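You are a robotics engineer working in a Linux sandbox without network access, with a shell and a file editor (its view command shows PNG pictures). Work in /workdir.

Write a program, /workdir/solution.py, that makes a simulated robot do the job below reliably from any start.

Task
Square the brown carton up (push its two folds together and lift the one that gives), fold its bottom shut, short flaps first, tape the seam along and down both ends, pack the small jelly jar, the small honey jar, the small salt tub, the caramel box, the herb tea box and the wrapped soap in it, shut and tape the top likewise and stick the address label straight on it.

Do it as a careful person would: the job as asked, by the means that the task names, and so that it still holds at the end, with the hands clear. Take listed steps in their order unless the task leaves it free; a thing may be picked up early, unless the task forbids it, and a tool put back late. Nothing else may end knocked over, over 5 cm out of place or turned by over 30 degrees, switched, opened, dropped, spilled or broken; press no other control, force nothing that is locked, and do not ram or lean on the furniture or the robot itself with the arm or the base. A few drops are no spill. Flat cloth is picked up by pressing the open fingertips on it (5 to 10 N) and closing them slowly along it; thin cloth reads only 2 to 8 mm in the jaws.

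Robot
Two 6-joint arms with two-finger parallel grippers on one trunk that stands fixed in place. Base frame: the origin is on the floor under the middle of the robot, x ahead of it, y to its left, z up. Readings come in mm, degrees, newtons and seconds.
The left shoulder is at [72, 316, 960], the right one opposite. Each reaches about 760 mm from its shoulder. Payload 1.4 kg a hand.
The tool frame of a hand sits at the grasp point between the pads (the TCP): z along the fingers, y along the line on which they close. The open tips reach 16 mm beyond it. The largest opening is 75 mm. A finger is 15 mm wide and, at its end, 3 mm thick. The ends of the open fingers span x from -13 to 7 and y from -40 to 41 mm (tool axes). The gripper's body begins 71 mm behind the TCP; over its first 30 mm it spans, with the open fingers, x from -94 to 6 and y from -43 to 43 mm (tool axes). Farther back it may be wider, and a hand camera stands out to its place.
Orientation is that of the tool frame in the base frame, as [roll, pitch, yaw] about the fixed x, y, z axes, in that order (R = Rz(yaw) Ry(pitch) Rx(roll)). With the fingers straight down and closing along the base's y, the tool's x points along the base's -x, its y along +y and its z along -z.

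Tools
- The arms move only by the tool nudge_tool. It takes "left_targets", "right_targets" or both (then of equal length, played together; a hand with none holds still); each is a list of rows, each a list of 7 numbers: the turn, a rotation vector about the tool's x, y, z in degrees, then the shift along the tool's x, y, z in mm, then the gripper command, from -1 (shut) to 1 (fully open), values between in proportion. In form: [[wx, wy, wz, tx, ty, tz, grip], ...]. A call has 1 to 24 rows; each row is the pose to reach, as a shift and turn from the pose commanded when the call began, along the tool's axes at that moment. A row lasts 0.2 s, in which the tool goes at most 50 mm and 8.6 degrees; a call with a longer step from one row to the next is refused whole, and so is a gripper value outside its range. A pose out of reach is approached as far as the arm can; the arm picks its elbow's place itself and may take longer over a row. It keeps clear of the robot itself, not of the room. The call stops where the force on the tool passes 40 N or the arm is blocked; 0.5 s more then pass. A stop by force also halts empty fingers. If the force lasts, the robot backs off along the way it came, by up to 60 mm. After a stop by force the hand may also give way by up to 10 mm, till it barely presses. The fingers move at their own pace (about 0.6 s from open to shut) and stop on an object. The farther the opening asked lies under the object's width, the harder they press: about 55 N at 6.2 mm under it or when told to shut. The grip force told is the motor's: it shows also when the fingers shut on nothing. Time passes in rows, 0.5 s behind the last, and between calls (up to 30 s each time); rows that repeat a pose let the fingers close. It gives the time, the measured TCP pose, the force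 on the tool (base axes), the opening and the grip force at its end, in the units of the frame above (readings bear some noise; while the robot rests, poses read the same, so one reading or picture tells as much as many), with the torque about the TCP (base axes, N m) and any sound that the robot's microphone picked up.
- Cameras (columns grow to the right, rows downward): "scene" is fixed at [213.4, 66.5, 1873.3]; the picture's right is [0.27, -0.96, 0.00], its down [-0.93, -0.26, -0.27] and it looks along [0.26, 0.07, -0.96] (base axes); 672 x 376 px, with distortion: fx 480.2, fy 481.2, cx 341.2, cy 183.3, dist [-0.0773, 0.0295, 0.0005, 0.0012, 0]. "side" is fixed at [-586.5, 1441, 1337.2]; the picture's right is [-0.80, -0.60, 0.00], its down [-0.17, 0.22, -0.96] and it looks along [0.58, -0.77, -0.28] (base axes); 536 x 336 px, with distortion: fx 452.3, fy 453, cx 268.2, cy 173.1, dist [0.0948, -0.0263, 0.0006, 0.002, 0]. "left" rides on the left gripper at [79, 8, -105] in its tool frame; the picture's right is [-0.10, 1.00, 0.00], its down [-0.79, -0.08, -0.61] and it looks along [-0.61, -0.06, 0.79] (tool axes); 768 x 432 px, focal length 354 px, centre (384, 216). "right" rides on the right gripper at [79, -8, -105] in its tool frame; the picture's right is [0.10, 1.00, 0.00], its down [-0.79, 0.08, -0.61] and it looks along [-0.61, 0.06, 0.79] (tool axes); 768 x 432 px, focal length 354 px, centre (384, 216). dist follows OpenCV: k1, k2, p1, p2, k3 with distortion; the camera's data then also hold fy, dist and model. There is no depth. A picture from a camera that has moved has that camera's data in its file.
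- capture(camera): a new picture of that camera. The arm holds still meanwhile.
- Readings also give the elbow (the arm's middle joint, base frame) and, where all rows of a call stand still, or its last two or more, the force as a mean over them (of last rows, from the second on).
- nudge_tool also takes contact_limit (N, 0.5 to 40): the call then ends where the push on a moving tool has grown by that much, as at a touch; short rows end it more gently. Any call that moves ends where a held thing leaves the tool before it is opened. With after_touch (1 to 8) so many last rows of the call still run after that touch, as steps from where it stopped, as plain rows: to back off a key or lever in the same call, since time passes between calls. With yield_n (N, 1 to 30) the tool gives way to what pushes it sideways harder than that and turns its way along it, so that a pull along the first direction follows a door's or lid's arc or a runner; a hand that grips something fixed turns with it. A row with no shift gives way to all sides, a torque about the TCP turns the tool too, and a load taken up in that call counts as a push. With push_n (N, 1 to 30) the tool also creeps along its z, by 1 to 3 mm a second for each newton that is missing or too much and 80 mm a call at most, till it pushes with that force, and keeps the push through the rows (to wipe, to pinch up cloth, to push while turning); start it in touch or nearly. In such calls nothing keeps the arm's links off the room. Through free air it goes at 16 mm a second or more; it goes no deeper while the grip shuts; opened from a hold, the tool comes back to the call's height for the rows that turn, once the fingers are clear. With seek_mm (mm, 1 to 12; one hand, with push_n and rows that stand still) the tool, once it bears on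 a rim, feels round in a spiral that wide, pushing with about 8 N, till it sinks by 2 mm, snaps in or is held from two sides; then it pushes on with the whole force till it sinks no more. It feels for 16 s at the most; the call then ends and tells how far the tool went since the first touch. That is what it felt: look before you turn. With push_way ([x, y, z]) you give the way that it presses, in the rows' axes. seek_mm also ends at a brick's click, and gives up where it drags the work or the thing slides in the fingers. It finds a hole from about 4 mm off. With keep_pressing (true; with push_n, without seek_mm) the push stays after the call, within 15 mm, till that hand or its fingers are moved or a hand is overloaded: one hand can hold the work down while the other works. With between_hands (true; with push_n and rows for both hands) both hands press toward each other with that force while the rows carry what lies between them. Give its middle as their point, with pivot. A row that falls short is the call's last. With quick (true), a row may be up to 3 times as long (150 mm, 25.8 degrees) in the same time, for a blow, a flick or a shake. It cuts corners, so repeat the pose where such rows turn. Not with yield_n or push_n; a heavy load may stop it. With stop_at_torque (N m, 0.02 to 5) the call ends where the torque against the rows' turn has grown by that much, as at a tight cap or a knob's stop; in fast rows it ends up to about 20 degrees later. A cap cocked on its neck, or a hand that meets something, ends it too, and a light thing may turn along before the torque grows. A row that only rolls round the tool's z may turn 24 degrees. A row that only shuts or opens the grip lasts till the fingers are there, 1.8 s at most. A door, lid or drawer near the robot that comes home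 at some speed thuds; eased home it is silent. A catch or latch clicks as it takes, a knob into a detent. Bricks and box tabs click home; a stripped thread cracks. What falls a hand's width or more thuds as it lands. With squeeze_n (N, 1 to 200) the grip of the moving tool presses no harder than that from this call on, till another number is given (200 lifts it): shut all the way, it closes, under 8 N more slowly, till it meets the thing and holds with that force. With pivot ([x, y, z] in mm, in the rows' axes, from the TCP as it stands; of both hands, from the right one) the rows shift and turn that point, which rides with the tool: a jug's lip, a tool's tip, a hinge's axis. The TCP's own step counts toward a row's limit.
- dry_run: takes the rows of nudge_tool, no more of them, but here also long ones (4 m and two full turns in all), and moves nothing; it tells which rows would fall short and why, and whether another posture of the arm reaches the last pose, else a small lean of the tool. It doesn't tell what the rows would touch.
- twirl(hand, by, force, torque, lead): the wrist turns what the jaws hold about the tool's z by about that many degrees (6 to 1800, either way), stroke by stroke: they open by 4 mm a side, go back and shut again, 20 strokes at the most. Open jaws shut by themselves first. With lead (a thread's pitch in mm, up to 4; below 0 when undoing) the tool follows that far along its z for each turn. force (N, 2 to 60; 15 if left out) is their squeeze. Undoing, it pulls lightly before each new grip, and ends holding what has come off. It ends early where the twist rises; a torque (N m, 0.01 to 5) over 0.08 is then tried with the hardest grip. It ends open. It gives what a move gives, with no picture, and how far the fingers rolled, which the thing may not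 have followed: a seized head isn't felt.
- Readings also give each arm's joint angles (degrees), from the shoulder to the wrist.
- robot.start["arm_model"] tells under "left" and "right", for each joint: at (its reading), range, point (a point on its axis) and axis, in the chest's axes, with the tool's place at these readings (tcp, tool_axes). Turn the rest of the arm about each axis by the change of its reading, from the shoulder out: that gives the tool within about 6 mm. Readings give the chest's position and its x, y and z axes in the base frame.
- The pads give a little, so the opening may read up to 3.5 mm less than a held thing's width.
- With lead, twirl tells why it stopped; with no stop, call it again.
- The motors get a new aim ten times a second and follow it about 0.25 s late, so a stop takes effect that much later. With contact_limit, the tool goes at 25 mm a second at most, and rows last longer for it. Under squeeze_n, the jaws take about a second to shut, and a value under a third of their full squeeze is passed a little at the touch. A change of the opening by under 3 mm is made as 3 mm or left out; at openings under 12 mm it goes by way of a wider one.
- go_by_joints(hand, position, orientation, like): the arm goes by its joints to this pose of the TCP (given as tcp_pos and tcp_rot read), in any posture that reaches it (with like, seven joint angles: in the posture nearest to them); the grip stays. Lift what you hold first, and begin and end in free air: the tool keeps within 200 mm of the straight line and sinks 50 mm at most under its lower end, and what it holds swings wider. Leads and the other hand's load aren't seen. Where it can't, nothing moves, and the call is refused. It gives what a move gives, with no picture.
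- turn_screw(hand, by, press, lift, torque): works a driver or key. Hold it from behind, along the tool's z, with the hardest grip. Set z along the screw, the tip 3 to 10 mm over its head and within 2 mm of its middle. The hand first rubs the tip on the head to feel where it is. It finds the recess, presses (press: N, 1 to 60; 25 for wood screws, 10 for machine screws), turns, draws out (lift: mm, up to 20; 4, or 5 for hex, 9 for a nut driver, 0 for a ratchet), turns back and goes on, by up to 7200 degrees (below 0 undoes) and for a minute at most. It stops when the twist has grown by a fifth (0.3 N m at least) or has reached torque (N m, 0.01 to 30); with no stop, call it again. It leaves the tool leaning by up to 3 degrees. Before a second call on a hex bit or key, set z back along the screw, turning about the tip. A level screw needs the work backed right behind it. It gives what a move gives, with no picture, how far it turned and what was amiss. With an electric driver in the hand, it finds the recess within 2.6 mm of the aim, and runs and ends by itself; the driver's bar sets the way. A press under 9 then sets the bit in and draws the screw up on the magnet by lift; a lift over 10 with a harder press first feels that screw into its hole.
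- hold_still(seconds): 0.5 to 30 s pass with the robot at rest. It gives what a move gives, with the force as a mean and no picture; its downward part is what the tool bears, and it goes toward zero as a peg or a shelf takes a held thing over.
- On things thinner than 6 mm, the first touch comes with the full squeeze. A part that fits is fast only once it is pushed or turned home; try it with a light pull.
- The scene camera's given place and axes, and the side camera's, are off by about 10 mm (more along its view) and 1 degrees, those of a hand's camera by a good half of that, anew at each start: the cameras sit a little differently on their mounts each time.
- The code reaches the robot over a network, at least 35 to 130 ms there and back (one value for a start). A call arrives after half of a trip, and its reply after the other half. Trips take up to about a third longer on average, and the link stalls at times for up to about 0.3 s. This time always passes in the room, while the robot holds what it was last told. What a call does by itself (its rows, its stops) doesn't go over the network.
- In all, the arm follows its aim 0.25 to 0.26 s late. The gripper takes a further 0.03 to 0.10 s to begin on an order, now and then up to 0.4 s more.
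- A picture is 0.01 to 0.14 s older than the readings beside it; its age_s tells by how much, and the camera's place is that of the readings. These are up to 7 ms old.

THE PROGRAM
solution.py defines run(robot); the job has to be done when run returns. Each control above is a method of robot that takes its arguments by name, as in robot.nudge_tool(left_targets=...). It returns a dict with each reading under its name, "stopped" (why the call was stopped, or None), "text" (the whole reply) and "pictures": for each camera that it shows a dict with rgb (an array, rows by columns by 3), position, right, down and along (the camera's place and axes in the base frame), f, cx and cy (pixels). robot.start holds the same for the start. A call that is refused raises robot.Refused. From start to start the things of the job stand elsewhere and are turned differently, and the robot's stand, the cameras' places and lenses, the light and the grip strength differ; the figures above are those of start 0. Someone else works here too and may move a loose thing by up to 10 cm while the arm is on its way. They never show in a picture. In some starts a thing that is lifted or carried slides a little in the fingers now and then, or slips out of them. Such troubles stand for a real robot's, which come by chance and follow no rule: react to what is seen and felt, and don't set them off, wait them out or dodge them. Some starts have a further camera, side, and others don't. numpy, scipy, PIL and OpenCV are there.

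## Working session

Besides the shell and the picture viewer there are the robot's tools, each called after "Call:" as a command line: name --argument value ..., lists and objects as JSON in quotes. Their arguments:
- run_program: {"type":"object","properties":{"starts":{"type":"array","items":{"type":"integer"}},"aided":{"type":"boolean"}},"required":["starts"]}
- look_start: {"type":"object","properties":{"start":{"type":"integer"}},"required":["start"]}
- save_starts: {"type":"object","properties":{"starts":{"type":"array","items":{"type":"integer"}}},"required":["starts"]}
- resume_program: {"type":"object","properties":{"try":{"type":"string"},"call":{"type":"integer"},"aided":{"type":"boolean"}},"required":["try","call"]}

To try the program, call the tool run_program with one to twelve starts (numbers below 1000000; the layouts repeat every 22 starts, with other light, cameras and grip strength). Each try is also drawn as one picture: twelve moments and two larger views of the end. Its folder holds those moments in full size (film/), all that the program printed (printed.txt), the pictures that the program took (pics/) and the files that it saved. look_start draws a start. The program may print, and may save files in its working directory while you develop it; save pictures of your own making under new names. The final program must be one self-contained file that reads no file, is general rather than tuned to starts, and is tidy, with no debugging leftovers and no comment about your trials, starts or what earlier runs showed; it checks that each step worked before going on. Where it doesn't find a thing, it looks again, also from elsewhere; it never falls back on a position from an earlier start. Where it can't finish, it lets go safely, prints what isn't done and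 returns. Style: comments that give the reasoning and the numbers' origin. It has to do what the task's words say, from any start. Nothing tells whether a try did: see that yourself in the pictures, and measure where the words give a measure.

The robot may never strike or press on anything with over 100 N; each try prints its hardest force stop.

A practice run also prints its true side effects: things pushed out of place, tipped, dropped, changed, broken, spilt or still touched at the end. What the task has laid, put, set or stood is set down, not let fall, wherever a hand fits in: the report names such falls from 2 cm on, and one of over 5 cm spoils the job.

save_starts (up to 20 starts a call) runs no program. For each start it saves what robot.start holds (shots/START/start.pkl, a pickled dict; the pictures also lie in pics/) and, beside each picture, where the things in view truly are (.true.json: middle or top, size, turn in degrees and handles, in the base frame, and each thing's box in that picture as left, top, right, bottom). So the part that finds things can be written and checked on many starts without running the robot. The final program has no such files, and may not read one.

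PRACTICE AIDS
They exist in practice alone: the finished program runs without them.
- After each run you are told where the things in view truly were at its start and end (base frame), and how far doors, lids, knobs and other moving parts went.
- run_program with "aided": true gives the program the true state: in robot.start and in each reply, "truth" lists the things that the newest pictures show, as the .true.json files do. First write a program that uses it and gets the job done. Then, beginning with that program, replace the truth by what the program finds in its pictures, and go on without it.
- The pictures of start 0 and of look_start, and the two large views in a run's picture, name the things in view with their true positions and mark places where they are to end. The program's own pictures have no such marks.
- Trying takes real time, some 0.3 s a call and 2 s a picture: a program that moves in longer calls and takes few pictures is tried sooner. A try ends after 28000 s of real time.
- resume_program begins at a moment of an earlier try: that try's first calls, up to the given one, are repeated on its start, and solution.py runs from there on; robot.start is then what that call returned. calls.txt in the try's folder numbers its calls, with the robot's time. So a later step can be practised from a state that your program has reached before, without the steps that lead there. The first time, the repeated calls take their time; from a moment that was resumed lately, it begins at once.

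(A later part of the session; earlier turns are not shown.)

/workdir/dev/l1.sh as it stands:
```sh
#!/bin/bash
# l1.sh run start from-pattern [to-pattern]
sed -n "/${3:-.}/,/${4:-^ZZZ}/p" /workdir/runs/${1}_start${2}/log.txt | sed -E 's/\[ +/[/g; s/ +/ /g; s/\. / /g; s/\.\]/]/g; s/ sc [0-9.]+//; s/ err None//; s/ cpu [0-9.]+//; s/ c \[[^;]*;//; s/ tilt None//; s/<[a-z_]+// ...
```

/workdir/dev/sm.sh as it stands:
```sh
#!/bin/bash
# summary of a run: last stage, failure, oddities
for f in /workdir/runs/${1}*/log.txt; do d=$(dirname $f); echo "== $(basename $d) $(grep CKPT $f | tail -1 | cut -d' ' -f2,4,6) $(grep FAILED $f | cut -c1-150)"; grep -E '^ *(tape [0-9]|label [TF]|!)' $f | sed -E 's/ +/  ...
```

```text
truly, at the start (base frame, mm): brown carton middle [514.0, 193.0, 722.0], turned -101.0 degrees; small jelly jar middle [414.0, 375.0, 751.0], turned 143.0 degrees; brown carton inside top [470.0, 201.0, 798.0], turned -101.0 degrees; small honey jar middle [425.0, 481.0, 751.0], turned 60.0 degrees; small salt tub middle [606.0, 549.0, 750.0], turned -17.0 degrees; caramel box middle [449.0, -266.0, 750.0], turned 98.0 degrees; herb tea box middle [405.0, -102.0, 752.0], turned -83.0 degrees; wrapped soap middle [424.0, -353.0, 737.0], turned 176.0 degrees; address label middle [705.0, 432.0, 795.0], turned -123.0 degrees; brown carton left bottom flap middle [438.0, 244.0, 728.0], turned to 0.0 degrees (shut 90.0, open 0.0); brown carton front bottom flap middle [427.0, 210.0, 722.0], turned to 0.0 degrees (shut 90.0, open 0.0); brown carton back bottom flap middle [398.0, 63.0, 731.0], turned to 0.0 degrees (shut 90.0, open 0.0); brown carton left wall middle [521.0, 227.0, 728.0], turned to 2.0 degrees (shut 90.0, open 0.0); brown carton right bottom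 flap middle [395.0, 28.0, 724.0], turned to -0.0 degrees (shut 90.0, open 0.0); brown carton back wall middle [485.0, 46.0, 731.0], turned to 178.0 degrees (shut 90.0, open 0.0); red tape gun middle [640.0, -270.0, 749.0], turned 45.0 degrees
truly, at the end (base frame, mm): brown carton middle [447.0, -122.0, 772.0], turned 149.0 degrees; small jelly jar middle [579.0, -63.0, 758.0], turned 129.0 degrees; brown carton inside top [487.0, -57.0, 728.0], turned 149.0 degrees; small honey jar middle [456.0, 19.0, 758.0], turned 29.0 degrees; small salt tub middle [513.0, -17.0, 753.0], turned -160.0 degrees; caramel box middle [405.0, -54.0, 757.0], turned 152.0 degrees; herb tea box middle [519.0, -123.0, 759.0], turned -32.0 degrees; wrapped soap middle [467.0, -78.0, 740.0], turned 150.0 degrees; address label middle [509.0, -29.0, 825.0], turned -121.0 degrees; brown carton front top flap middle [467.0, -90.0, 823.0], turned to 90.3 degrees (shut 90.0, open 0.0); brown carton right top flap middle [423.0, -18.0, 819.0], turned to 90.0 degrees (shut 90.0, open 0.0); brown carton right wall middle [391.0, 2.0, 772.0], turned to 89.4 degrees (shut 90.0, open 0.0); brown carton left top flap middle [549.0, -95.0, 819.0], turned to 90.0 degrees (shut 90.0, open 0.0); brown carton front bottom flap middle [467.0, -90.0, 722.0], turned to 90.0 degrees (shut 90.0, open 0.0); brown carton back top flap middle [506.0, -23.0, 823.0], turned to 90.2 degrees (shut 90.0, open 0.0); brown carton right bottom flap middle [423.0, -18.0, 725.0], turned to 89.7 degrees (shut 90.0, open 0.0)
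truly, parts that move: brown carton left bottom flap turns from 90 (shut) to 0 (open) degrees: 0 at the start, -2.8 to 117.4 on the way, 89.7 at the end; brown carton front bottom flap turns from 90 (shut) to 0 (open) degrees: 0 at the start, -1.5 to 90.3 on the way, 90 at the end; brown carton back bottom flap turns from 90 (shut) to 0 (open) degrees: 0 at the start, -1.5 to 90.3 on the way, 90 at the end; brown carton left wall turns from 90 (shut) to 0 (open) degrees: 2 at the start, 2 to 135 on the way, 89.4 at the end; brown carton right bottom flap turns from 90 (shut) to 0 (open) degrees: -0 at the start, -0 to 115.6 on the way, 89.7 at the end; brown carton back wall turns from 90 (shut) to 0 (open) degrees: 178 at the start, 45 to 178 on the way, 90.6 at the end; brown carton left top flap turns from 90 (shut) to 0 (open) degrees: 0 at the start, 0 to 105.2 on the way, 90 at the end; brown carton right wall turns from 90 (shut) to 0 (open) degrees: 2 at the start, 2 to 135 on the way, 89.4 at the end
DONE 1174

start 60: the program ran to its end; ended at 1062 s after 813 calls; force stops 1, the hardest at 40 N; side effects: none; picture: runs/112_start60/film.png
truly, at the start (base frame, mm): brown carton middle [555.0, 119.0, 722.0], turned -107.0 degrees; small jelly jar middle [539.0, 518.0, 751.0], turned -166.0 degrees; brown carton inside top [512.0, 132.0, 798.0], turned -107.0 degrees; small honey jar middle [384.0, 335.0, 751.0], turned -179.0 degrees; small salt tub middle [412.0, 531.0, 750.0], turned 56.0 degrees; caramel box middle [450.0, -200.0, 750.0], turned -94.0 degrees; herb tea box middle [382.0, -212.0, 752.0], turned 163.0 degrees; wrapped soap middle [409.0, -370.0, 737.0], turned -78.0 degrees; address label middle [605.0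, 385.0, 795.0], turned -90.0 degrees; brown carton right bottom flap middle [420.0, -34.0, 724.0], turned to -0.0 degrees (shut 90.0, open 0.0); brown carton back bottom flap middle [426.0, 1.0, 731.0], turned to 0.0 degrees (shut 90.0, open 0.0); brown carton back wall middle [511.0, -25.0, 731.0], turned to 178.0 degrees (shut 90.0, open 0.0); brown carton front bottom flap middle [470.0, 145.0, 722.0], turned to 0.0 degrees (shut 90.0, open 0.0); brown carton back top flap middle [596.0, -51.0, 731.0], turned to 0.0 degrees (shut 90.0, open 0.0); brown carton left bottom flap middle [484.0, 177.0, 728.0], turned to 0.0 degrees (shut 90.0, open 0.0); brown carton left wall middle [565.0, 152.0, 728.0], turned to 2.0 degrees (shut 90.0, open 0.0)
truly, at the end (base frame, mm): brown carton middle [460.0, -117.0, 772.0], turned 147.0 degrees; small jelly jar middle [589.0, -61.0, 758.0], turned -76.0 degrees; small honey jar middle [468.0, 18.0, 758.0], turned 85.0 degrees; small salt tub middle [530.0, -17.0, 753.0], turned -49.0 degrees; caramel box middle [426.0, -48.0, 757.0], turned -123.0 degrees; herb tea box middle [534.0, -116.0, 759.0], turned 144.0 degrees; wrapped soap middle [485.0, -71.0, 740.0], turned -32.0 degrees; address label middle [522.0, -23.0, 825.0], turned -122.0 degrees; brown carton front top flap middle [481.0, -85.0, 823.0], turned to 90.3 degrees (shut 90.0, open 0.0); brown carton right top flap middle [439.0, -11.0, 819.0], turned to 90.0 degrees (shut 90.0, open 0.0); brown carton right wall middle [406.0, 9.0, 772.0], turned to 88.5 degrees (shut 90.0, open 0.0); brown carton front bottom flap middle [481.0, -85.0, 722.0], turned to 90.0 degrees (shut 90.0, open 0.0); brown carton left top flap middle [562.0, -92.0, 819.0], turned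 to 90.0 degrees (shut 90.0, open 0.0); brown carton back top flap middle [520.0, -18.0, 823.0], turned to 90.3 degrees (shut 90.0, open 0.0)
truly, parts that move: brown carton right bottom flap turns from 90 (shut) to 0 (open) degrees: -0 at the start, -0 to 119.9 on the way, 89.7 at the end; brown carton back bottom flap turns from 90 (shut) to 0 (open) degrees: 0 at the start, -1.5 to 90.3 on the way, 90 at the end; brown carton back wall turns from 90 (shut) to 0 (open) degrees: 178 at the start, 45.6 to 178 on the way, 91.5 at the end; brown carton front bottom flap turns from 90 (shut) to 0 (open) degrees: 0 at the start, -1.4 to 90.3 on the way, 90 at the end; brown carton back top flap turns from 90 (shut) to 0 (open) degrees: 0 at the start, -1.5 to 90.3 on the way, 90.3 at the end; brown carton left bottom flap turns from 90 (shut) to 0 (open) degrees: 0 at the start, -3.6 to 116.3 on the way, 89.7 at the end; brown carton left wall turns from 90 (shut) to 0 (open) degrees: 2 at the start, 2 to 134.4 on the way, 88.5 at the end; brown carton right wall turns from 90 (shut) to 0 (open) degrees: 2 at the start, 2 to 134.4 on the way, 88.5 at the end
DONE 1062

start 66: the program ran to its end; ended at 1106 s after 868 calls; force stops 0; side effects: none; picture: runs/112_start66/film.png
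truly, at the start (base frame, mm): brown carton middle [485.0, 175.0, 722.0], turned -90.0 degrees; small jelly jar middle [340.0, 425.0, 751.0], turned -107.0 degrees; brown carton inside top [440.0, 175.0, 798.0], turned -90.0 degrees; small honey jar middle [504.0, 555.0, 751.0], turned -140.0 degrees; small salt tub middle [410.0, 564.0, 750.0], turned 30.0 degrees; caramel box middle [331.0, -255.0, 750.0], turned 83.0 degrees; herb tea box middle [400.0, -237.0, 752.0], turned -87.0 degrees; wrapped soap middle [400.0, -404.0, 737.0], turned -46.0 degrees; address label middle [555.0, 435.0, 795.0], turned -90.0 degrees; brown carton back bottom flap middle [396.0, 25.0, 731.0], turned to 0.0 degrees (shut 90.0, open 0.0); brown carton left bottom flap middle [400.0, 210.0, 728.0], turned to 0.0 degrees (shut 90.0, open 0.0); brown carton back wall middle [485.0, 25.0, 731.0], turned to 178.0 degrees (shut 90.0, open 0.0); brown carton front bottom flap middle [396.0, 175.0, 722.0], turned to 0.0 degrees (shut 90.0, open 0.0); brown carton left wall middle [485.0, 210.0, 728.0], turned to 2.0 degrees (shut 90.0, open 0.0); brown carton back top flap middle [574.0, 25.0, 731.0], turned to 0.0 degrees (shut 90.0, open 0.0); brown carton left top flap middle [570.0, 210.0, 728.0], turned to 0.0 degrees (shut 90.0, open 0.0)
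truly, at the end (base frame, mm): brown carton middle [439.0, -103.0, 772.0], turned 147.0 degrees; small jelly jar middle [572.0, -46.0, 758.0], turned 124.0 degrees; brown carton inside top [481.0, -39.0, 728.0], turned 147.0 degrees; small honey jar middle [453.0, 28.0, 758.0], turned -46.0 degrees; small salt tub middle [511.0, 0.0, 753.0], turned -67.0 degrees; caramel box middle [404.0, -34.0, 757.0], turned 147.0 degrees; herb tea box middle [516.0, -111.0, 759.0], turned -34.0 degrees; wrapped soap middle [466.0, -62.0, 740.0], turned -35.0 degrees; address label middle [501.0, -9.0, 825.0], turned -123.0 degrees; brown carton front top flap middle [459.0, -71.0, 823.0], turned to 90.3 degrees (shut 90.0, open 0.0); brown carton right wall middle [386.0, 24.0, 772.0], turned to 88.6 degrees (shut 90.0, open 0.0); brown carton right top flap middle [418.0, 3.0, 819.0], turned to 90.0 degrees (shut 90.0, open 0.0); brown carton left top flap middle [540.0, -79.0, 819.0], turned to 90.0 degrees (shut 90.0, open 0.0); label feeder middle [581.0, 435.0, 757.0], turned -90.0 degrees; brown carton front bottom flap middle [459.0, -71.0, 722.0], turned to 90.0 degrees (shut 90.0, open 0.0); brown carton back top flap middle [499.0, -4.0, 823.0], turned to 90.3 degrees (shut 90.0, open 0.0)
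truly, parts that move: brown carton back bottom flap turns from 90 (shut) to 0 (open) degrees: 0 at the start, -1.2 to 90.3 on the way, 90 at the end; brown carton left bottom flap turns from 90 (shut) to 0 (open) degrees: 0 at the start, -4.6 to 101.8 on the way, 89.7 at the end; brown carton back wall turns from 90 (shut) to 0 (open) degrees: 178 at the start, 45 to 178 on the way, 91.4 at the end; brown carton front bottom flap turns from 90 (shut) to 0 (open) degrees: 0 at the start, -1.4 to 90.3 on the way, 90 at the end; brown carton left wall turns from 90 (shut) to 0 (open) degrees: 2 at the start, 2 to 135 on the way, 88.6 at the end; brown carton back top flap turns from 90 (shut) to 0 (open) degrees: 0 at the start, -1.4 to 90.3 on the way, 90.3 at the end; brown carton left top flap turns from 90 (shut) to 0 (open) degrees: 0 at the start, 0 to 105.4 on the way, 90 at the end; brown carton right bottom flap turns from 90 (shut) to 0 (open) degrees: -0 at the start, -0 to 120.4 on the way, 89.7 at the end
DONE 1106

start 69: the program ran to its end; ended at 1024 s after 812 calls; force stops 0; side effects: none; picture: runs/112_start69/film.png
truly, at the start (base frame, mm): brown carton middle [364.0, 57.0, 722.0], turned -78.0 degrees; small jelly jar middle [370.0, 397.0, 751.0], turned -86.0 degrees; brown carton inside top [320.0, 47.0, 798.0], turned -78.0 degrees; small honey jar middle [318.0, 269.0, 751.0], turned -157.0 degrees; small salt tub middle [610.0, 220.0, 750.0], turned 178.0 degrees; caramel box middle [320.0, -263.0, 750.0], turned -111.0 degrees; herb tea box middle [301.0, -369.0, 752.0], turned -13.0 degrees; wrapped soap middle [303.0, -492.0, 737.0], turned 139.0 degrees; address label middle [504.0, 385.0, 795.0],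 turned -78.0 degrees; brown carton back bottom flap middle [309.0, -109.0, 731.0], turned to 0.0 degrees (shut 90.0, open 0.0); brown carton back wall middle [396.0, -90.0, 731.0], turned to 178.0 degrees (shut 90.0, open 0.0); brown carton front bottom flap middle [277.0, 38.0, 722.0], turned to 0.0 degrees (shut 90.0, open 0.0); brown carton left bottom flap middle [273.0, 73.0, 728.0], turned to 0.0 degrees (shut 90.0, open 0.0); brown carton left wall middle [356.0, 91.0, 728.0], turned to 2.0 degrees (shut 90.0, open 0.0); brown carton left top flap middle [439.0, 109.0, 728.0], turned to 0.0 degrees (shut 90.0, open 0.0); brown carton back top flap middle [483.0, -71.0, 731.0], turned to 0.0 degrees (shut 90.0, open 0.0)
truly, at the end (base frame, mm): brown carton middle [450.0, -123.0, 772.0], turned 150.0 degrees; small jelly jar middle [583.0, -55.0, 758.0], turned 39.0 degrees; brown carton inside top [488.0, -56.0, 728.0], turned 150.0 degrees; small honey jar middle [460.0, 13.0, 758.0], turned 109.0 degrees; small salt tub middle [514.0, -16.0, 753.0], turned 81.0 degrees; caramel box middle [411.0, -60.0, 757.0], turned -121.0 degrees; herb tea box middle [529.0, -126.0, 759.0], turned 60.0 degrees; wrapped soap middle [478.0, -80.0, 740.0], turned 150.0 degrees; address label middle [504.0, -24.0, 825.0], turned -120.0 degrees; brown carton front top flap middle [469.0, -90.0, 823.0], turned to 90.3 degrees (shut 90.0, open 0.0); label feeder middle [529.0, 391.0, 757.0], turned -78.0 degrees; red tape gun middle [526.0, -335.0, 749.0], turned 54.0 degrees; brown carton right top flap middle [424.0, -19.0, 819.0], turned to 90.0 degrees (shut 90.0, open 0.0); brown carton right wall middle [391.0, 0.0, 772.0], turned to 89.4 degrees (shut 90.0, open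 0.0); brown carton front bottom flap middle [469.0, -90.0, 722.0], turned to 90.0 degrees (shut 90.0, open 0.0); brown carton left top flap middle [551.0, -93.0, 819.0], turned to 90.0 degrees (shut 90.0, open 0.0)
truly, parts that move: brown carton back bottom flap turns from 90 (shut) to 0 (open) degrees: 0 at the start, -1.5 to 90.3 on the way, 90 at the end; brown carton back wall turns from 90 (shut) to 0 (open) degrees: 178 at the start, 45 to 178 on the way, 90.6 at the end; brown carton front bottom flap turns from 90 (shut) to 0 (open) degrees: 0 at the start, -1.4 to 90.3 on the way, 90 at the end; brown carton left bottom flap turns from 90 (shut) to 0 (open) degrees: 0 at the start, -5.1 to 119.9 on the way, 89.7 at the end; brown carton left wall turns from 90 (shut) to 0 (open) degrees: 2 at the start, 2 to 135 on the way, 89.4 at the end; brown carton left top flap turns from 90 (shut) to 0 (open) degrees: 0 at the start, 0 to 102.7 on the way, 90 at the end; brown carton back top flap turns from 90 (shut) to 0 (open) degrees: 0 at the start, -2.1 to 90.3 on the way, 90.3 at the end; brown carton right bottom flap turns from 90 (shut) to 0 (open) degrees: -0 at the start, -0 to 119.2 on the way, 89.8 at the end
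DONE 1024

start 45: the program ran to its end; ended at 1067 s after 810 calls; force stops 0; side effects: wrapped soap was let fall 2 cm into its place; picture: runs/112_start45/film.png
truly, at the start (base frame, mm): brown carton middle [539.0, -40.0, 722.0], turned -100.0 degrees; small jelly jar middle [438.0, 242.0, 751.0], turned -137.0 degrees; brown carton inside top [495.0, -32.0, 798.0], turned -100.0 degrees; small honey jar middle [545.0, 364.0, 751.0], turned -42.0 degrees; small salt tub middle [525.0, 496.0, 750.0], turned 70.0 degrees; caramel box middle [377.0, -52.0, 750.0], turned -107.0 degrees; herb tea box middle [419.0, -373.0, 752.0], turned -89.0 degrees; wrapped soap middle [419.0, -461.0, 737.0], turned -116.0 degrees; address label middle [659.0, 353.0, 795.0], turned -99.0 degrees; brown carton back bottom flap middle [427.0, -173.0, 731.0], turned to 0.0 degrees (shut 90.0, open 0.0); brown carton back wall middle [514.0, -188.0, 731.0], turned to 178.0 degrees (shut 90.0, open 0.0); brown carton front bottom flap middle [452.0, -25.0, 722.0], turned to 0.0 degrees (shut 90.0, open 0.0); brown carton left bottom flap middle [461.0, 9.0, 728.0], turned to 0.0 degrees (shut 90.0, open 0.0); brown carton back top flap middle [602.0, -203.0, 731.0], turned to 0.0 degrees (shut 90.0, open 0.0); brown carton left wall middle [545.0, -5.0, 728.0], turned to 2.0 degrees (shut 90.0, open 0.0); brown carton right top flap middle [592.0, -237.0, 724.0], turned to -0.0 degrees (shut 90.0, open 0.0)
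truly, at the end (base frame, mm): brown carton middle [458.0, -116.0, 772.0], turned 146.0 degrees; small jelly jar middle [585.0, -63.0, 758.0], turned 18.0 degrees; brown carton inside top [500.0, -53.0, 728.0], turned 146.0 degrees; small honey jar middle [469.0, 17.0, 758.0], turned -104.0 degrees; small salt tub middle [526.0, -16.0, 753.0], turned 36.0 degrees; caramel box middle [423.0, -45.0, 757.0], turned -122.0 degrees; herb tea box middle [528.0, -121.0, 759.0], turned -33.0 degrees; wrapped soap middle [477.0, -72.0, 740.0], turned -35.0 degrees; address label middle [523.0, -26.0, 825.0], turned -123.0 degrees; brown carton front top flap middle [479.0, -85.0, 823.0], turned to 90.3 degrees (shut 90.0, open 0.0); brown carton right top flap middle [438.0, -10.0, 819.0], turned to 90.0 degrees (shut 90.0, open 0.0); brown carton right wall middle [406.0, 11.0, 772.0], turned to 88.6 degrees (shut 90.0, open 0.0); brown carton left top flap middle [560.0, -93.0, 819.0], turned to 90.0 degrees (shut 90.0, open 0.0); brown carton back top flap middle [519.0, -18.0, 823.0], turned to 90.3 degrees (shut 90.0, open 0.0)
truly, parts that move: brown carton back bottom flap turns from 90 (shut) to 0 (open) degrees: 0 at the start, 0 to 90.3 on the way, 90 at the end; brown carton back wall turns from 90 (shut) to 0 (open) degrees: 178 at the start, 45 to 178 on the way, 91.4 at the end; brown carton front bottom flap turns from 90 (shut) to 0 (open) degrees: 0 at the start, 0 to 90.3 on the way, 90 at the end; brown carton left bottom flap turns from 90 (shut) to 0 (open) degrees: 0 at the start, -3.8 to 119 on the way, 89.7 at the end; brown carton back top flap turns from 90 (shut) to 0 (open) degrees: 0 at the start, -2.3 to 90.3 on the way, 90.3 at the end; brown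 carton left wall turns from 90 (shut) to 0 (open) degrees: 2 at the start, 2 to 135 on the way, 88.6 at the end; brown carton right top flap turns from 90 (shut) to 0 (open) degrees: -0 at the start, -0.6 to 102.9 on the way, 90 at the end; brown carton right bottom flap turns from 90 (shut) to 0 (open) degrees: -0 at the start, -0 to 114.7 on the way, 89.7 at the end
DONE 1067

start 68: the program ran to its end; ended at 1073 s after 804 calls; force stops 0; side effects: none; picture: runs/112_start68/film.png
truly, at the start (base frame, mm): brown carton middle [505.0, 40.0, 722.0], turned -76.0 degrees; small jelly jar middle [498.0, 254.0, 751.0], turned -110.0 degrees; brown carton inside top [462.0, 29.0, 798.0], turned -76.0 degrees; small honey jar middle [543.0, 456.0, 751.0], turned -111.0 degrees; small salt tub middle [417.0, 254.0, 750.0], turned -90.0 degrees; caramel box middle [398.0, -213.0, 750.0], turned 176.0 degrees; herb tea box middle [437.0, -357.0, 752.0], turned 25.0 degrees; wrapped soap middle [412.0, -453.0, 737.0], turned -157.0 degrees; address label middle [698.0, 325.0, 795.0], turned -122.0 degrees; brown carton back bottom flap middle [456.0, -127.0, 731.0], turned to 0.0 degrees (shut 90.0, open 0.0); brown carton back wall middle [542.0, -105.0, 731.0], turned to 178.0 degrees (shut 90.0, open 0.0); brown carton front bottom flap middle [419.0, 18.0, 722.0], turned to 0.0 degrees (shut 90.0, open 0.0); brown carton left bottom flap middle [414.0, 53.0, 728.0], turned to 0.0 degrees (shut 90.0, open 0.0); brown carton left wall middle [496.0, 74.0, 728.0], turned to 2.0 degrees (shut 90.0, open 0.0); brown carton back top flap middle [628.0, -83.0, 731.0], turned to 0.0 degrees (shut 90.0, open 0.0); brown carton front top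 flap middle [591.0, 63.0, 722.0], turned to 0.0 degrees (shut 90.0, open 0.0)
truly, at the end (base frame, mm): brown carton middle [453.0, -117.0, 772.0], turned 146.0 degrees; small jelly jar middle [585.0, -59.0, 758.0], turned 52.0 degrees; brown carton inside top [496.0, -54.0, 728.0], turned 146.0 degrees; small honey jar middle [466.0, 21.0, 758.0], turned 152.0 degrees; small salt tub middle [529.0, -15.0, 755.0], turned 173.0 degrees; caramel box middle [417.0, -54.0, 757.0], turned -39.0 degrees; herb tea box middle [535.0, -124.0, 759.0], turned 52.0 degrees; wrapped soap middle [481.0, -75.0, 740.0], turned 146.0 degrees; address label middle [519.0, -26.0, 825.0], turned -123.0 degrees; brown carton front top flap middle [474.0, -86.0, 823.0], turned to 90.3 degrees (shut 90.0, open 0.0); brown carton right top flap middle [434.0, -11.0, 819.0], turned to 90.0 degrees (shut 90.0, open 0.0); brown carton right wall middle [401.0, 10.0, 772.0], turned to 88.5 degrees (shut 90.0, open 0.0); brown carton left top flap middle [555.0, -94.0, 819.0], turned to 90.0 degrees (shut 90.0, open 0.0); brown carton front bottom flap middle [474.0, -86.0, 722.0], turned to 90.0 degrees (shut 90.0, open 0.0); brown carton back top flap middle [514.0, -19.0, 823.0], turned to 90.3 degrees (shut 90.0, open 0.0)
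truly, parts that move: brown carton back bottom flap turns from 90 (shut) to 0 (open) degrees: 0 at the start, -1.4 to 90.3 on the way, 90 at the end; brown carton back wall turns from 90 (shut) to 0 (open) degrees: 178 at the start, 45 to 178 on the way, 91.5 at the end; brown carton front bottom flap turns from 90 (shut) to 0 (open) degrees: 0 at the start, -0.5 to 90.3 on the way, 90 at the end; brown carton left bottom flap turns from 90 (shut) to 0 (open) degrees: 0 at the start, -5 to 103.1 on the way, 89.7 at the end; brown carton left wall turns from 90 (shut) to 0 (open) degrees: 2 at the start, 2 to 135 on the way, 88.5 at the end; brown carton back top flap turns from 90 (shut) to 0 (open) degrees: 0 at the start, -2.2 to 90.3 on the way, 90.3 at the end; brown carton front top flap turns from 90 (shut) to 0 (open) degrees: 0 at the start, -2.5 to 90.3 on the way, 90.3 at the end; brown carton right bottom flap turns from 90 (shut) to 0 (open) degrees: -0 at the start, -0 to 115.9 on the way, 89.7 at the end
DONE 1073
```

```bash
cd /workdir; cp -r src src_112; bash dev/sm.sh 112 12 | cut -c1-130; sed -n 40,165p src/g_open.py
```

```text
== 112_start45 end 810 1067 
 ! 186 stopped in row 8 (left hand): the held thing left the tool; the commanded pose is now the mea
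 ! 310 heard: snap
 tape 24 24 24 24 23 23 22 22 23 23 26 24
 ! 663 heard: rip, snap, rip
 ! 665 heard: snap, rip
 ! 667 heard: snap, rip
 ! 719 heard: rip, snap, rip
 ! 720 heard: snap
 tape 23 22 23 22 23 22 21 21 21 22 25 28
 label True 1.0 [17.3 24.5 0.6]
== 112_start52 end 830 1080 
 ! 344 heard: snap
 tape 23 24 25 24 24 23 22 22 23 23 27 22
 ! 696 heard: snap, rip
 ! 699 heard: snap, rip
 ! 754 heard: snap, rip
 ! 755 heard: rip, snap
 tape 22 22 22 22 22 21 21 20 20 20 24 26
 label True 1.0 [11.8 29.5 -0.8]
== 112_start53 home 1040 1385 FAILED home the parcel could not be slid into place
 ! 539 heard: snap
 tape 23 24 23 23 23 22 21 21 21 23 22 27
 ! 912 heard: snap, rip
 ! 965 heard: rip, snap, rip
 ! 966 heard: snap
 tape 26 24 24 25 24 24 24 24 23 23 25 25
 label True 1.0 [13.5 27.8 -0.7]
== 112_start54 end 853 1085 
 ! 334 heard: snap
 tape 22 22 23 22 22 22 22 22 22 23 22 23
 ! 683 heard: snap, rip
 ! 734 heard: snap, rip
 ! 735 heard: snap
 tape 25 23 23 23 24 23 23 23 22 23 22 25
 ! 779 stopped in row 4 (right hand): the force on the tool passed its limit at 40 N (the readings a
 label True 1.0 [14.7 29.2 0.7]
== 112_start55 end 803 1019 
 ! 301 heard: snap
 tape 23 23 24 24 25 26 25 23 23 24 24 -100
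 ! 659 heard: snap, rip
 ! 712 heard: rip, snap, rip
 ! 713 heard: snap
 tape 24 25 25 25 24 22 22 22 20 20 23 26
 label True 1.0 [17.4 27.4 -0.5]
== 112_start56 end 802 1082 
 ! 307 heard: snap
 tape 22 21 20 21 22 22 21 21 21 22 28 25
 ! 674 heard: snap, rip
 ! 675 heard: snap, rip
 ! 727 heard: snap, rip, snap
 tape 20 21 21 21 20 20 20 18 16 15 29 26
 label True 1.0 [11.7 29.9 0.3]
== 112_start58 home 855 1144 FAILED home the parcel could not be slid into place
 ! 84 stopped in row 4 (right hand): the force on the tool passed its limit at 40 N (the readings ar
 ! 362 heard: snap
 tape 24 25 25 25 25 25 25 24 24 23 19 28
 ! 726 heard: snap, rip
 ! 729 heard: snap, rip
 ! 781 heard: snap, rip
 ! 782 heard: snap
 tape 24 24 24 24 24 25 25 25 23 23 22 27
 label True 1.0 [ 8.7 30.4 1. ]
== 112_start59 end 895 1174 
 ! 354 heard: snap
 tape 25 25 24 23 23 22 21 20 21 20 27 23
 ! 669 stopped in row 1 (left hand): the arm was blocked; the commanded pose is now the measured one
 ! 746 heard: snap, rip
 ! 747 heard: snap, rip
 ! 801 heard: snap, rip
 ! 802 heard: snap
 tape 25 25 25 24 24 23 22 22 21 20 25 23
 label True 1.0 [17. 26.1 0.4]
== 112_start60 end 813 1062 
 ! 120 stopped in row 8 (right hand): the force on the tool passed its limit at 40 N (the readings a
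 ! 311 heard: snap
 tape 23 22 22 22 22 23 23 24 25 25 24 23
 ! 668 heard: snap, rip
 ! 670 heard: snap, rip
 ! 724 heard: snap, rip
 ! 725 heard: snap
 tape 23 22 22 22 22 23 23 23 25 25 24 26
 label True 1.0 [15.8 27.8 0.7]
== 112_start66 end 868 1106 
 ! 326 heard: snap
 tape 23 23 23 22 22 21 21 20 20 20 24 23
 ! 698 heard: snap, rip
 ! 701 heard: snap, rip
 ! 752 heard: rip, snap, rip
 ! 753 heard: snap
 tape 23 22 21 20 21 21 21 20 20 20 23 24
 label True 1.0 [16.6 28.2 0.5]
== 112_start68 end 804 1073 
 ! 318 heard: snap
 tape 21 21 21 21 20 20 20 20 20 19 24 24
 ! 673 heard: snap, rip
 ! 676 heard: snap, rip
 ! 728 heard: snap, rip
 ! 729 heard: snap
 tape 21 20 20 21 20 21 20 20 18 18 22 25
 label True 1.0 [17.6 26.1 0.2]
== 112_start69 end 812 1024 
 ! 300 heard: snap
 tape 23 22 22 21 21 21 20 20 17 15 25 23
 ! 607 stopped in row 1 (left hand): the arm was blocked; the commanded pose is now the measured one
 ! 682 heard: snap, rip
 ! 735 heard: rip, snap, rip
 ! 736 heard: snap
 tape 21 22 21 20 18 17 18 16 13 12 22 25
 label True 1.0 [10.3 31.4 -0.3]
def rate_room(xs, points, blocks, enough):
    gaps = V(*[distance(local(x, points), blocks).min() for x in xs])
    return np.minimum(gaps, enough) + 10 * np.minimum(gaps - 12, 0)


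def choose_places(bot):
    """Where the carton stands for each piece of work.

    For taping, the seam has to run at about -32 degrees: then the gun reaches both ends and the left hand still fits
    beside it. Each place is the one near the best for the arms that the board, the feeder and the table's edge leave.
    """
    L, R, blocks = bot.left, bot.right, bot.obstacles(bot.carton, bot.gun, *bot.items)
    xs, bot.places = grid(np.arange(420, 541, 10), np.arange(-155, 41, 10), (-28, -32, -36, -40)), {}
    free = rate_room(xs, rim(130, 82, 40), blocks[1:], 30) - 0.6 * np.maximum(0, bot.edge + 100 - xs[:, 0])

    def choose(work, best, *ratings):
        merit = free - 0.12 * norm((xs - best) * V(1, 1, 6)) + sum(ratings)
        bot.places[work] = xs[merit.argmax()]

    def rate(arm, pose, gap):
        return rate_poses(bot, arm, map(pose, cartons), gap, blocks)

    for end, state, best in (('bottom', 'on flaps', (470, -45, -32)), ('top', 'upright', (500, -55, -32))):
        cartons = [Carton((*x, 90, 0, 0, 0, 0), state) for x in xs]
        in_the_way = np.maximum(0, 0.08 * xs[:, 1] - xs[:, 2] - 29)  # beyond that line, the left arm is in the gun's way
        choose(end, best, -3 * in_the_way, rate(R, lambda c: gun_hand(c, END + 15, DOWN, 96), 24),
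               rate(R, lambda c: gun_hand(c, -END, DOWN, 38), 24), rate(R, first_pinch, 75) * (end == 'bottom'))
        choose('folding ' + end, bot.places[end], rate(L, flap_grip, 20), rate(L, sweep_end, 75))
    choose('packing', (460, 5, -32), rate(L, flap_grip, 20), 0.3 * rate(R, lambda c: flap_grip(c, 1), 20))


def standing_zone(bot):
    """What the carton sweeps as it is swung round at its places."""
    return [block(local(x, 0 * X), (125, 125, 99), rot(Z, turn)) for x in bot.places.values() for turn in (0, 30, 60)]


def choose_flat_place(bot):
    """Where the sheet is squared up: both hands get at its folds, and then the left one at a flap."""
    L, R, blocks = bot.left, bot.right, fixtures(bot)
    xs = grid(np.arange(420, 541, 15), np.arange(-125, 41, 15), (-114, -106, -98, -90, -82))
    merit = rate_room(xs, np.r_[rim(185, 127, 10), rim(140, 90, 10)], blocks[1:], 25) - 0.06 * norm((xs - V(470, -70, -98)) * V(1, 1, 3))
    merit -= np.maximum(0, bot.edge + 70 + 185 * abs(cosd(xs[:, 2])) - xs[:, 0])
    for arm, A, at, gap in ((L, tool(5, -35), (-205, 0, 25), 0), (R, tool(5), (205, 0, 25), 0),
                            (R, tool(25, -10), (10, 0, 142), 0), (R, tool(22, 35), (-70, 0, 125), 75)):
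        poses = [(local(x, at + rot(Z, 90) @ A @ -TIP), rot(Z, x[2] + 90) @ A) for x in xs]
        merit += rate_poses(bot, arm, poses, gap, blocks)
    tubes = [Carton((*local(x, -75 * X)[:2], x[2] + 3, 90, 0, 0, 0, 0), 'lying') for x in xs]
    bot.flat_place = xs[(merit + 1.5 * rate_flap_ways(bot, tubes, blocks)).argmax()]


def drag_way(bot):
    """Poses of the sheet from where it lies to its place, bent round what stands in the way."""
    t, blocks = np.linspace(0, 1, 9)[:, None], fixtures(bot)[1:]
    straight = bot.carton.x + (bot.flat_place - bot.carton.x) * t

    def merit(bend):
        room = V(*[distance(local(x, rim(185, 127, 10)), blocks).min() for x in straight + 4 * t * (1 - t) * bend])
        return np.minimum(room, 15).sum() - 0.1 * norm(bend * V(1, 1, 3))

    return straight + 4 * t * (1 - t) * max(grid((-50, -25, 0, 25), (-40, 0, 40), (-10, 0, 10)), key=merit)


def work_zone(bot, way):
    """Where no goods may stand: the sheet's way, the hands at its folds, and the carton as it is swung round."""
    zone = [block(local(x, 0 * X), (190, 132, 99), rot(Z, x[2])) for x in way]
    zone.append(block(local(bot.flat_place, (-35, 0, 0)), (265, 135, 99), rot(Z, bot.flat_place[2])))
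    zone.append(block(local(bot.flat_place, (-185, -200, 0)), (55, 100, 99), rot(Z, bot.flat_place[2])))
    return zone + standing_zone(bot)


def make_room(bot):
    zone = work_zone(bot, drag_way(bot))
    for _ in range(12):
        items = [item for item in bot.items if distance(item.p, zone) < 30]
        if not items:
            return
        set_aside(bot, easiest(bot, items), zone)


def tow(bot, way, spots, press, pull):
    """Slides the carton through nine poses under two fingertips, which press and pull with these forces on its spots."""
    paths = V(*[local(x, spots) for x in way]).swapaxes(0, 1)
    for arm, path in zip(bot.arms, paths):
        Rs = V(*[tool(ahead, 12 * arm.side, yaw=yaw * arm.side) for ahead in range(0, 50, 10) for yaw in (0, 20)])
        merit = bot.rate(arm, path[None] - (Rs @ TIP)[:, None], Rs[:, None], 0, fixtures(bot)) - 10 * Rs[:, 0, 2]
        bot.go(arm, path[0] + Z * 50, Rs[merit.argmax()], -1, point=TIP)
    if follow(bot, bot.carton, None, *bot.arms) > 25:
        return
    bot.move_both(*[(path[0] + Z * 5,) for path in paths], point=TIP, step=20)
    bot.move_both(*[(path[0], None, None, -press * Z) for path in paths], point=TIP, rows=2)
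    for i in (*range(1, 9), 8, 8):
        pulls = unit(paths[:, i] - paths[:, i - 1] + 1e-6) * pull * (i < 8)
        bot.play({arm: arm.steer((path[i], None, None, along - press * Z), most=press + 4, rows=2, rolling=True, slack=4)
                  for arm, path, along in zip(bot.arms, paths, pulls)})
    bot.move_both(*[(arm.at(TIP), None, None, -Z) for arm in bot.arms], point=TIP, rows=2)
    bot.move_both(*[(path[-1] + Z * 70, None, None, 0 * X) for path in paths], point=TIP, rows=4)
    bot.carton.x[:3] = (way[0] + 3 * way[-1]) / 4


def drag(bot):
    """Slides the sheet to its place. The table holds it back with 0.3 of what bears on it."""
    for enough in (22, 22, 30, 45, 60):
        watch(bot, *bot.arms)
        follow(bot, bot.carton, None, *bot.arms)
        if norm((bot.carton.x - bot.flat_place) * V(1, 1, 3)) < enough:
            return
        make_room(bot)
        tow(bot, drag_way(bot), V((-85, -25, 12), (85, -25, 13)), 5, 1.6)
    raise Failed('the flat carton could not be slid into reach')


def shift_parcel(bot, place, within):
    """Slides the full, taped carton to this place. The fingertips bear beyond the ends of the label."""
    carton = bot.carton
    for _ in range(4):
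        if astray(carton, place) < within:
            return
        height = carton.top[2] - TABLE
        tow(bot, np.linspace(carton.x[:3], place, 9), V((-85, 25, height), (80, -25, height)), 8, 3.3)
        watch(bot, *bot.arms)
        follow(bot, carton, None, *bot.arms)
    raise Failed('the parcel could not be slid into place')


CAP = V(-3, -10, 2)  # where a corner of the carton sits between the open fingers
```

```bash
cd /workdir; bash dev/l1.sh 112 53 "CKPT home" | cut -c1-150 | head -70; grep -h "^places" runs/112_start53/log.txt runs/112_start58/log.txt
```

```text
CKPT home call 1040 t 1385
 saw tape gun [593 -360 61] moved 2 sup 0.92/139 err [-2.6 5.7 0.8] 
 dq [0.4 -1.5 3.3 -1.5 0.6 0.3]
#1043 go | l [430 23 877] e[-3 2 0] f[-0.7 0.2 -0.5] g0
 anchored [0.6 -0.5 0.7 -0.4 0.5 0.4] 1390
#1045 go | r [550 -107 877] e[1 0 0] f[1.5 1 -1.5] g0
 saw carton [491 -45 -31 90 90 90 90 90] moved 2 sup 0.72/257 cin [492, -51, 728] yaw 149.0; bt=90 ft=90 lt=90 rt=90 bw=91 lw=89 rw=89
#1049 tow | l [432 20 834] e[-1 0 2] f[-0.3 -0.5 -2.4] g0 | r [548 -106 832] e[-1 0 0] f[2 1.3 -2.5] g0
#1050 tow | l [433 22 828] e[0 1 1] f[-0.2 -0.8 -10 ] g0 | r [550 -106 832] e[2 1 5] f[2.8 1.8 -11.9] g0
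#1051 tow | l [433 27 828] e[4 -7 0] f[-0.5 4.5 -5.8] g0 | r [550 -102 832] e[5 -9 5] f[3.4 7.1 -14.8] g0
#1052 tow | l [428 48 827] e[3 1 0] f[-1.2 4 -7.5] g0 | r [544 -85 832] e[2 -4 5] f[1.2 6.3 -12.1] g0
#1053 tow | l [425 59 827] e[3 -1 0] f[-1.5 4.2 -6.8] g0 | r [540 -73 832] e[3 -6 5] f[1.3 6.9 -12.3] g0
#1054 tow | l [420 74 827] e[2 1 0] f[-1.7 4 -6.7] g0 | r [536 -58 832] e[2 -3 5] f[0.8 6.8 -11.6] g0
#1055 tow | l [415 87 827] e[1 0 0] f[-1.8 4 -6.3] g0 | r [532 -44 832] e[2 -3 5] f[0.7 6.9 -11.5] g0
#1056 tow | l [410 101 827] e[0 1 0] f[-1.8 3.6 -6.3] g0 | r [527 -29 832] e[1 -1 5] f[0.7 6.8 -11.6] g0
#1057 tow | l [406 113 827] e[-1 1 0] f[-1.6 3.4 -6.6] g0 | r [524 -16 832] e[1 -1 5] f[0.4 6.7 -11.6] g0
#1058 tow | l [406 115 827] e[3 -11 0] f[-0.8 2.4 -5.2] g0 | r [523 -14 833] e[4 -12 6] f[1.9 5.8 -13.6] g0
#1059 tow | l [406 115 827] e[3 -10 -1] f[-1.2 3.9 -5.3] g0 | r [523 -15 832] e[4 -12 6] f[1.6 7.2 -13.4] g0
#1060 tow | l [406 114 827] e[3 -11 0] f[-1.5 5.4 -5.5] g0 | r [523 -15 832] e[4 -12 6] f[1.4 8.7 -13.3] g0
#1061 tow | l [404 114 826] e[-1 0 -1] f[-0.3 -0.4 -2.1] g0 | r [521 -18 831] e[-2 -3 -2] f[-1 -0.3 1.7] g0
#1062 tow | l [401 126 895] e[-1 1 -2] f[0.5 0.8 3.2] g0 | r [518 -1 894] e[-1 0 -3] f[-1.9 -1.5 2.6] g0
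#1063 go | l [306 232 986] e[0 -1 0] f[-0 0 0.9] g74
#1064 go | r [306 -233 988] e[-1 0 1] f[0.1 0.5 -0.5] g75
 saw carton [466 40 -31 90 90 90 90 90] moved 7 sup 0.85/435 cin [466, 35, 728] yaw 150.0; bb=90 bt=90 ft=90 lt=90 rt=90 bw=91 rw=89
#1068 go | l [405 104 878] e[-1 -1 1] f[-0.5 0.2 -0.9] g0
#1069 go | r [525 -20 878] e[2 1 1] f[-0.2 0.1 -1.2] g0
#1073 go | l [308 232 988] e[1 -1 2] f[0.1 -0.2 -0.1] g75
#1074 go | r [306 -232 991] e[0 1 4] f[1.3 0.9 -2 ] g74
 saw carton [466 40 -30 91 90 90 90 90] moved inf sup 0.86/440 cin [466, 35, 728] yaw 150.0; bb=90 bt=90 ft=90 lt=90 rt=90 bw=91 rw=89
 saw carton [466 40 -31 91 90 90 90 90] moved 0 sup 0.86/440 cin [466, 35, 728] yaw 150.0; bb=90 bt=90 ft=90 lt=90 rt=90 bw=91 rw=89
#1081 go | l [404 104 876] e[-1 0 -1] f[-0.3 0.2 -0.2] g0
 dq [0.2 -1.4 5.1 -4.5 0.3 0.2]
#1082 go | r [521 -24 872] e[-1 -2 -5] f[-1.4 -0.9 0.6] g0
 anchored [0.3 -1.6 2 -2.3 0.2 0.3] 1432
 saw carton [467 41 -30 91 90 90 90 90] moved 2 sup 0.90/440 cin [466, 35, 728] yaw 150.0; bt=90 ft=90 lt=90 rt=90 bw=91 lw=89 rw=89
#1087 tow | l [406 103 832] e[0 -1 0] f[-0.6 -0.1 -2.1] g0 | r [521 -23 827] e[-1 0 -5] f[0.7 0.6 -1.7] g0
#1088 tow | l [405 106 827] e[0 1 0] f[-0.5 -0.6 -10.7] g0 | r [522 -21 827] e[0 2 0] f[0.3 0.3 -10 ] g0
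#1089 tow | l [406 104 827] e[1 -3 0] f[-0.4 3.6 -8.5] g0 | r [522 -20 827] e[0 0 0] f[-0.2 3.9 -9.9] g0
#1090 tow | l [406 104 827] e[1 -5 0] f[0.1 4.4 -7.1] g0 | r [522 -19 828] e[1 -2 1] f[-0.1 4.2 -10 ] g0
#1091 tow | l [406 104 827] e[1 -8 0] f[0.1 5.7 -5.8] g0 | r [522 -19 827] e[1 -5 0] f[-0.6 4.4 -9.7] g0
#1092 tow | l [406 115 827] e[2 0 0] f[-0.5 5.5 -6.6] g0 | r [518 -14 827] e[-3 -2 0] f[-0.6 4.1 -8.7] g0
#1093 tow | l [407 115 827] e[3 -3 0] f[-0.5 5.8 -5.9] g0 | r [518 -14 827] e[-2 -4 0] f[0.3 5.1 -9.8] g0
#1094 tow | l [407 125 827] e[3 4 0] f[-1.3 5.1 -7.1] g0 | r [515 -6 827] e[-4 0 0] f[0.4 4.6 -9 ] g0
#1095 tow | l [407 125 827] e[3 2 0] f[-1.3 4.7 -6.9] g0 | r [514 -6 827] e[-4 -2 0] f[0.7 4.6 -9.2] g0
#1096 tow | l [407 126 826] e[4 0 -1] f[-1.3 1.2 -6.5] g0 | r [514 -6 827] e[-4 -4 0] f[1.9 2.2 -9.9] g0
#1097 tow | l [407 127 826] e[4 1 -1] f[-1.8 1.1 -6.6] g0 | r [514 -7 827] e[-4 -5 0] f[2.4 2.8 -9.9] g0
#1098 tow | l [407 126 827] e[4 1 0] f[-2.2 1 -6.5] g0 | r [514 -7 827] e[-4 -5 0] f[2.5 3 -9.6] g0
#1099 tow | l [409 126 828] e[1 0 1] f[-0.3 0.2 0.7] g0 | r [513 -8 827] e[-1 -1 -1] f[0.7 0.5 -0.7] g0
#1100 tow | l [402 127 896] e[0 1 -1] f[0.4 -0.1 2.5] g0 | r [516 -4 899] e[-3 -2 2] f[-1 0 -1.7] g0
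#1101 go | l [306 231 989] e[0 -2 2] f[0.4 -0.1 -0.4] g75
#1102 go | r [305 -233 990] e[-1 0 4] f[1.8 1 -2.6] g75
 saw carton [460 55 -35 91 90 90 90 90] moved 4 sup 0.57/276 cin [462, 51, 728] yaw 146.0; bb=90 bt=90 ft=90 lt=90 rt=90 bw=91 rw=89
#1106 go | l [403 125 878] e[-1 0 1] f[-0.3 -0.1 -1 ] g0
#1107 go | r [514 -8 877] e[3 3 0] f[-0.5 -0.3 -0.4] g0
 saw carton [465 58 -34 91 90 90 90 90] moved 5 sup 0.92/446 cin [462, 51, 728] yaw 146.0; bt=90 ft=90 lt=90 rt=90 bw=91 lw=89 rw=89
#1111 tow | l [404 124 832] e[0 -1 0] f[-0.5 -0.3 -2.4] g0 | r [509 -11 827] e[-2 0 -5] f[1 0.8 -1.5] g0
#1112 tow | l [405 124 827] e[1 -1 0] f[-0.3 -0.5 -10.2] g0 | r [511 -10 828] e[-1 1 1] f[0.4 0.5 -10.2] g0
#1113 tow | l [406 126 827] e[2 1 0] f[-3.2 1.7 -10.6] g0 | r [508 -10 827] e[-4 0 0] f[3.1 3.2 -9.5] g0
#1114 tow | l [406 125 827] e[2 0 0] f[-3.3 1.7 -10.3] g0 | r [508 -10 827] e[-5 -2 0] f[3.4 3.2 -9.2] g0
#1115 tow | l [406 126 827] e[2 1 0] f[-3.5 1.6 -10.3] g0 | r [508 -10 827] e[-6 -3 0] f[3.8 3.4 -9.4] g0
#1116 tow | l [406 125 827] e[2 0 0] f[-3.8 1.7 -9.5] g0 | r [509 -10 827] e[-6 -3 0] f[4.2 3.6 -9.3] g0
#1117 tow | l [406 126 827] e[3 1 0] f[-4.1 1.6 -9.5] g0 | r [508 -10 826] e[-7 -5 0] f[5 4.2 -9.4] g0
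#1118 tow | l [406 125 827] e[3 0 0] f[-4.3 1.6 -8.9] g0 | r [509 -9 827] e[-7 -5 0] f[5.4 4.5 -9.3] g0
#1119 tow | l [406 126 827] e[3 1 0] f[-4.7 1.5 -9 ] g0 | r [531 4 828] e[12 7 1] f[2.7 2.4 -6.2] g0
#1120 tow | l [405 125 827] e[2 -1 0] f[-2.1 -0.9 -8.6] g0 | r [533 5 828] e[13 7 1] f[-0.8 -1 -7.2] g0
#1121 tow | l [405 124 827] e[2 -1 0] f[-2.3 -0.7 -8.6] g0 | r [535 5 829] e[15 6 1] f[-1.9 -1.4 -8 ] g0
#1122 tow | l [405 125 827] e[2 -1 0] f[-2.5 -0.6 -8.5] g0 | r [533 6 829] e[13 7 1] f[-3.2 -2.2 -7.8] g0
#1123 tow | l [406 123 827] e[0 -1 0] f[-0.4 -0.1 -0.6] g0 | r [544 11 843] e[10 5 14] f[-1.1 0.2 -3.2] g0
#1124 tow | l [401 125 893] e[-1 -1 -4] f[0.8 0.3 3.6] g0 | r [512 -5 883] e[-6 -3 -14] f[-1.4 -1.3 3.9] g0
#1125 go | l [307 232 989] e[0 -1 2] f[0.2 -0.2 -0.2] g74
places [ 450.  -95. -106.] [480. -45. -32.] [450. -35. -32.] [500. -55. -32.] [490. -55. -32.] [460.   5. -32.] [ 591. -352.   59.] [ 551.6 -247.3   59.1]
places [ 435.  -95. -106.] [480. -45. -32.] [470. -35. -32.] [500. -55. -32.] [500. -55. -32.] [440.   5. -32.] [ 543. -388.   56.] [ 514.8 -313.    50.7]
```

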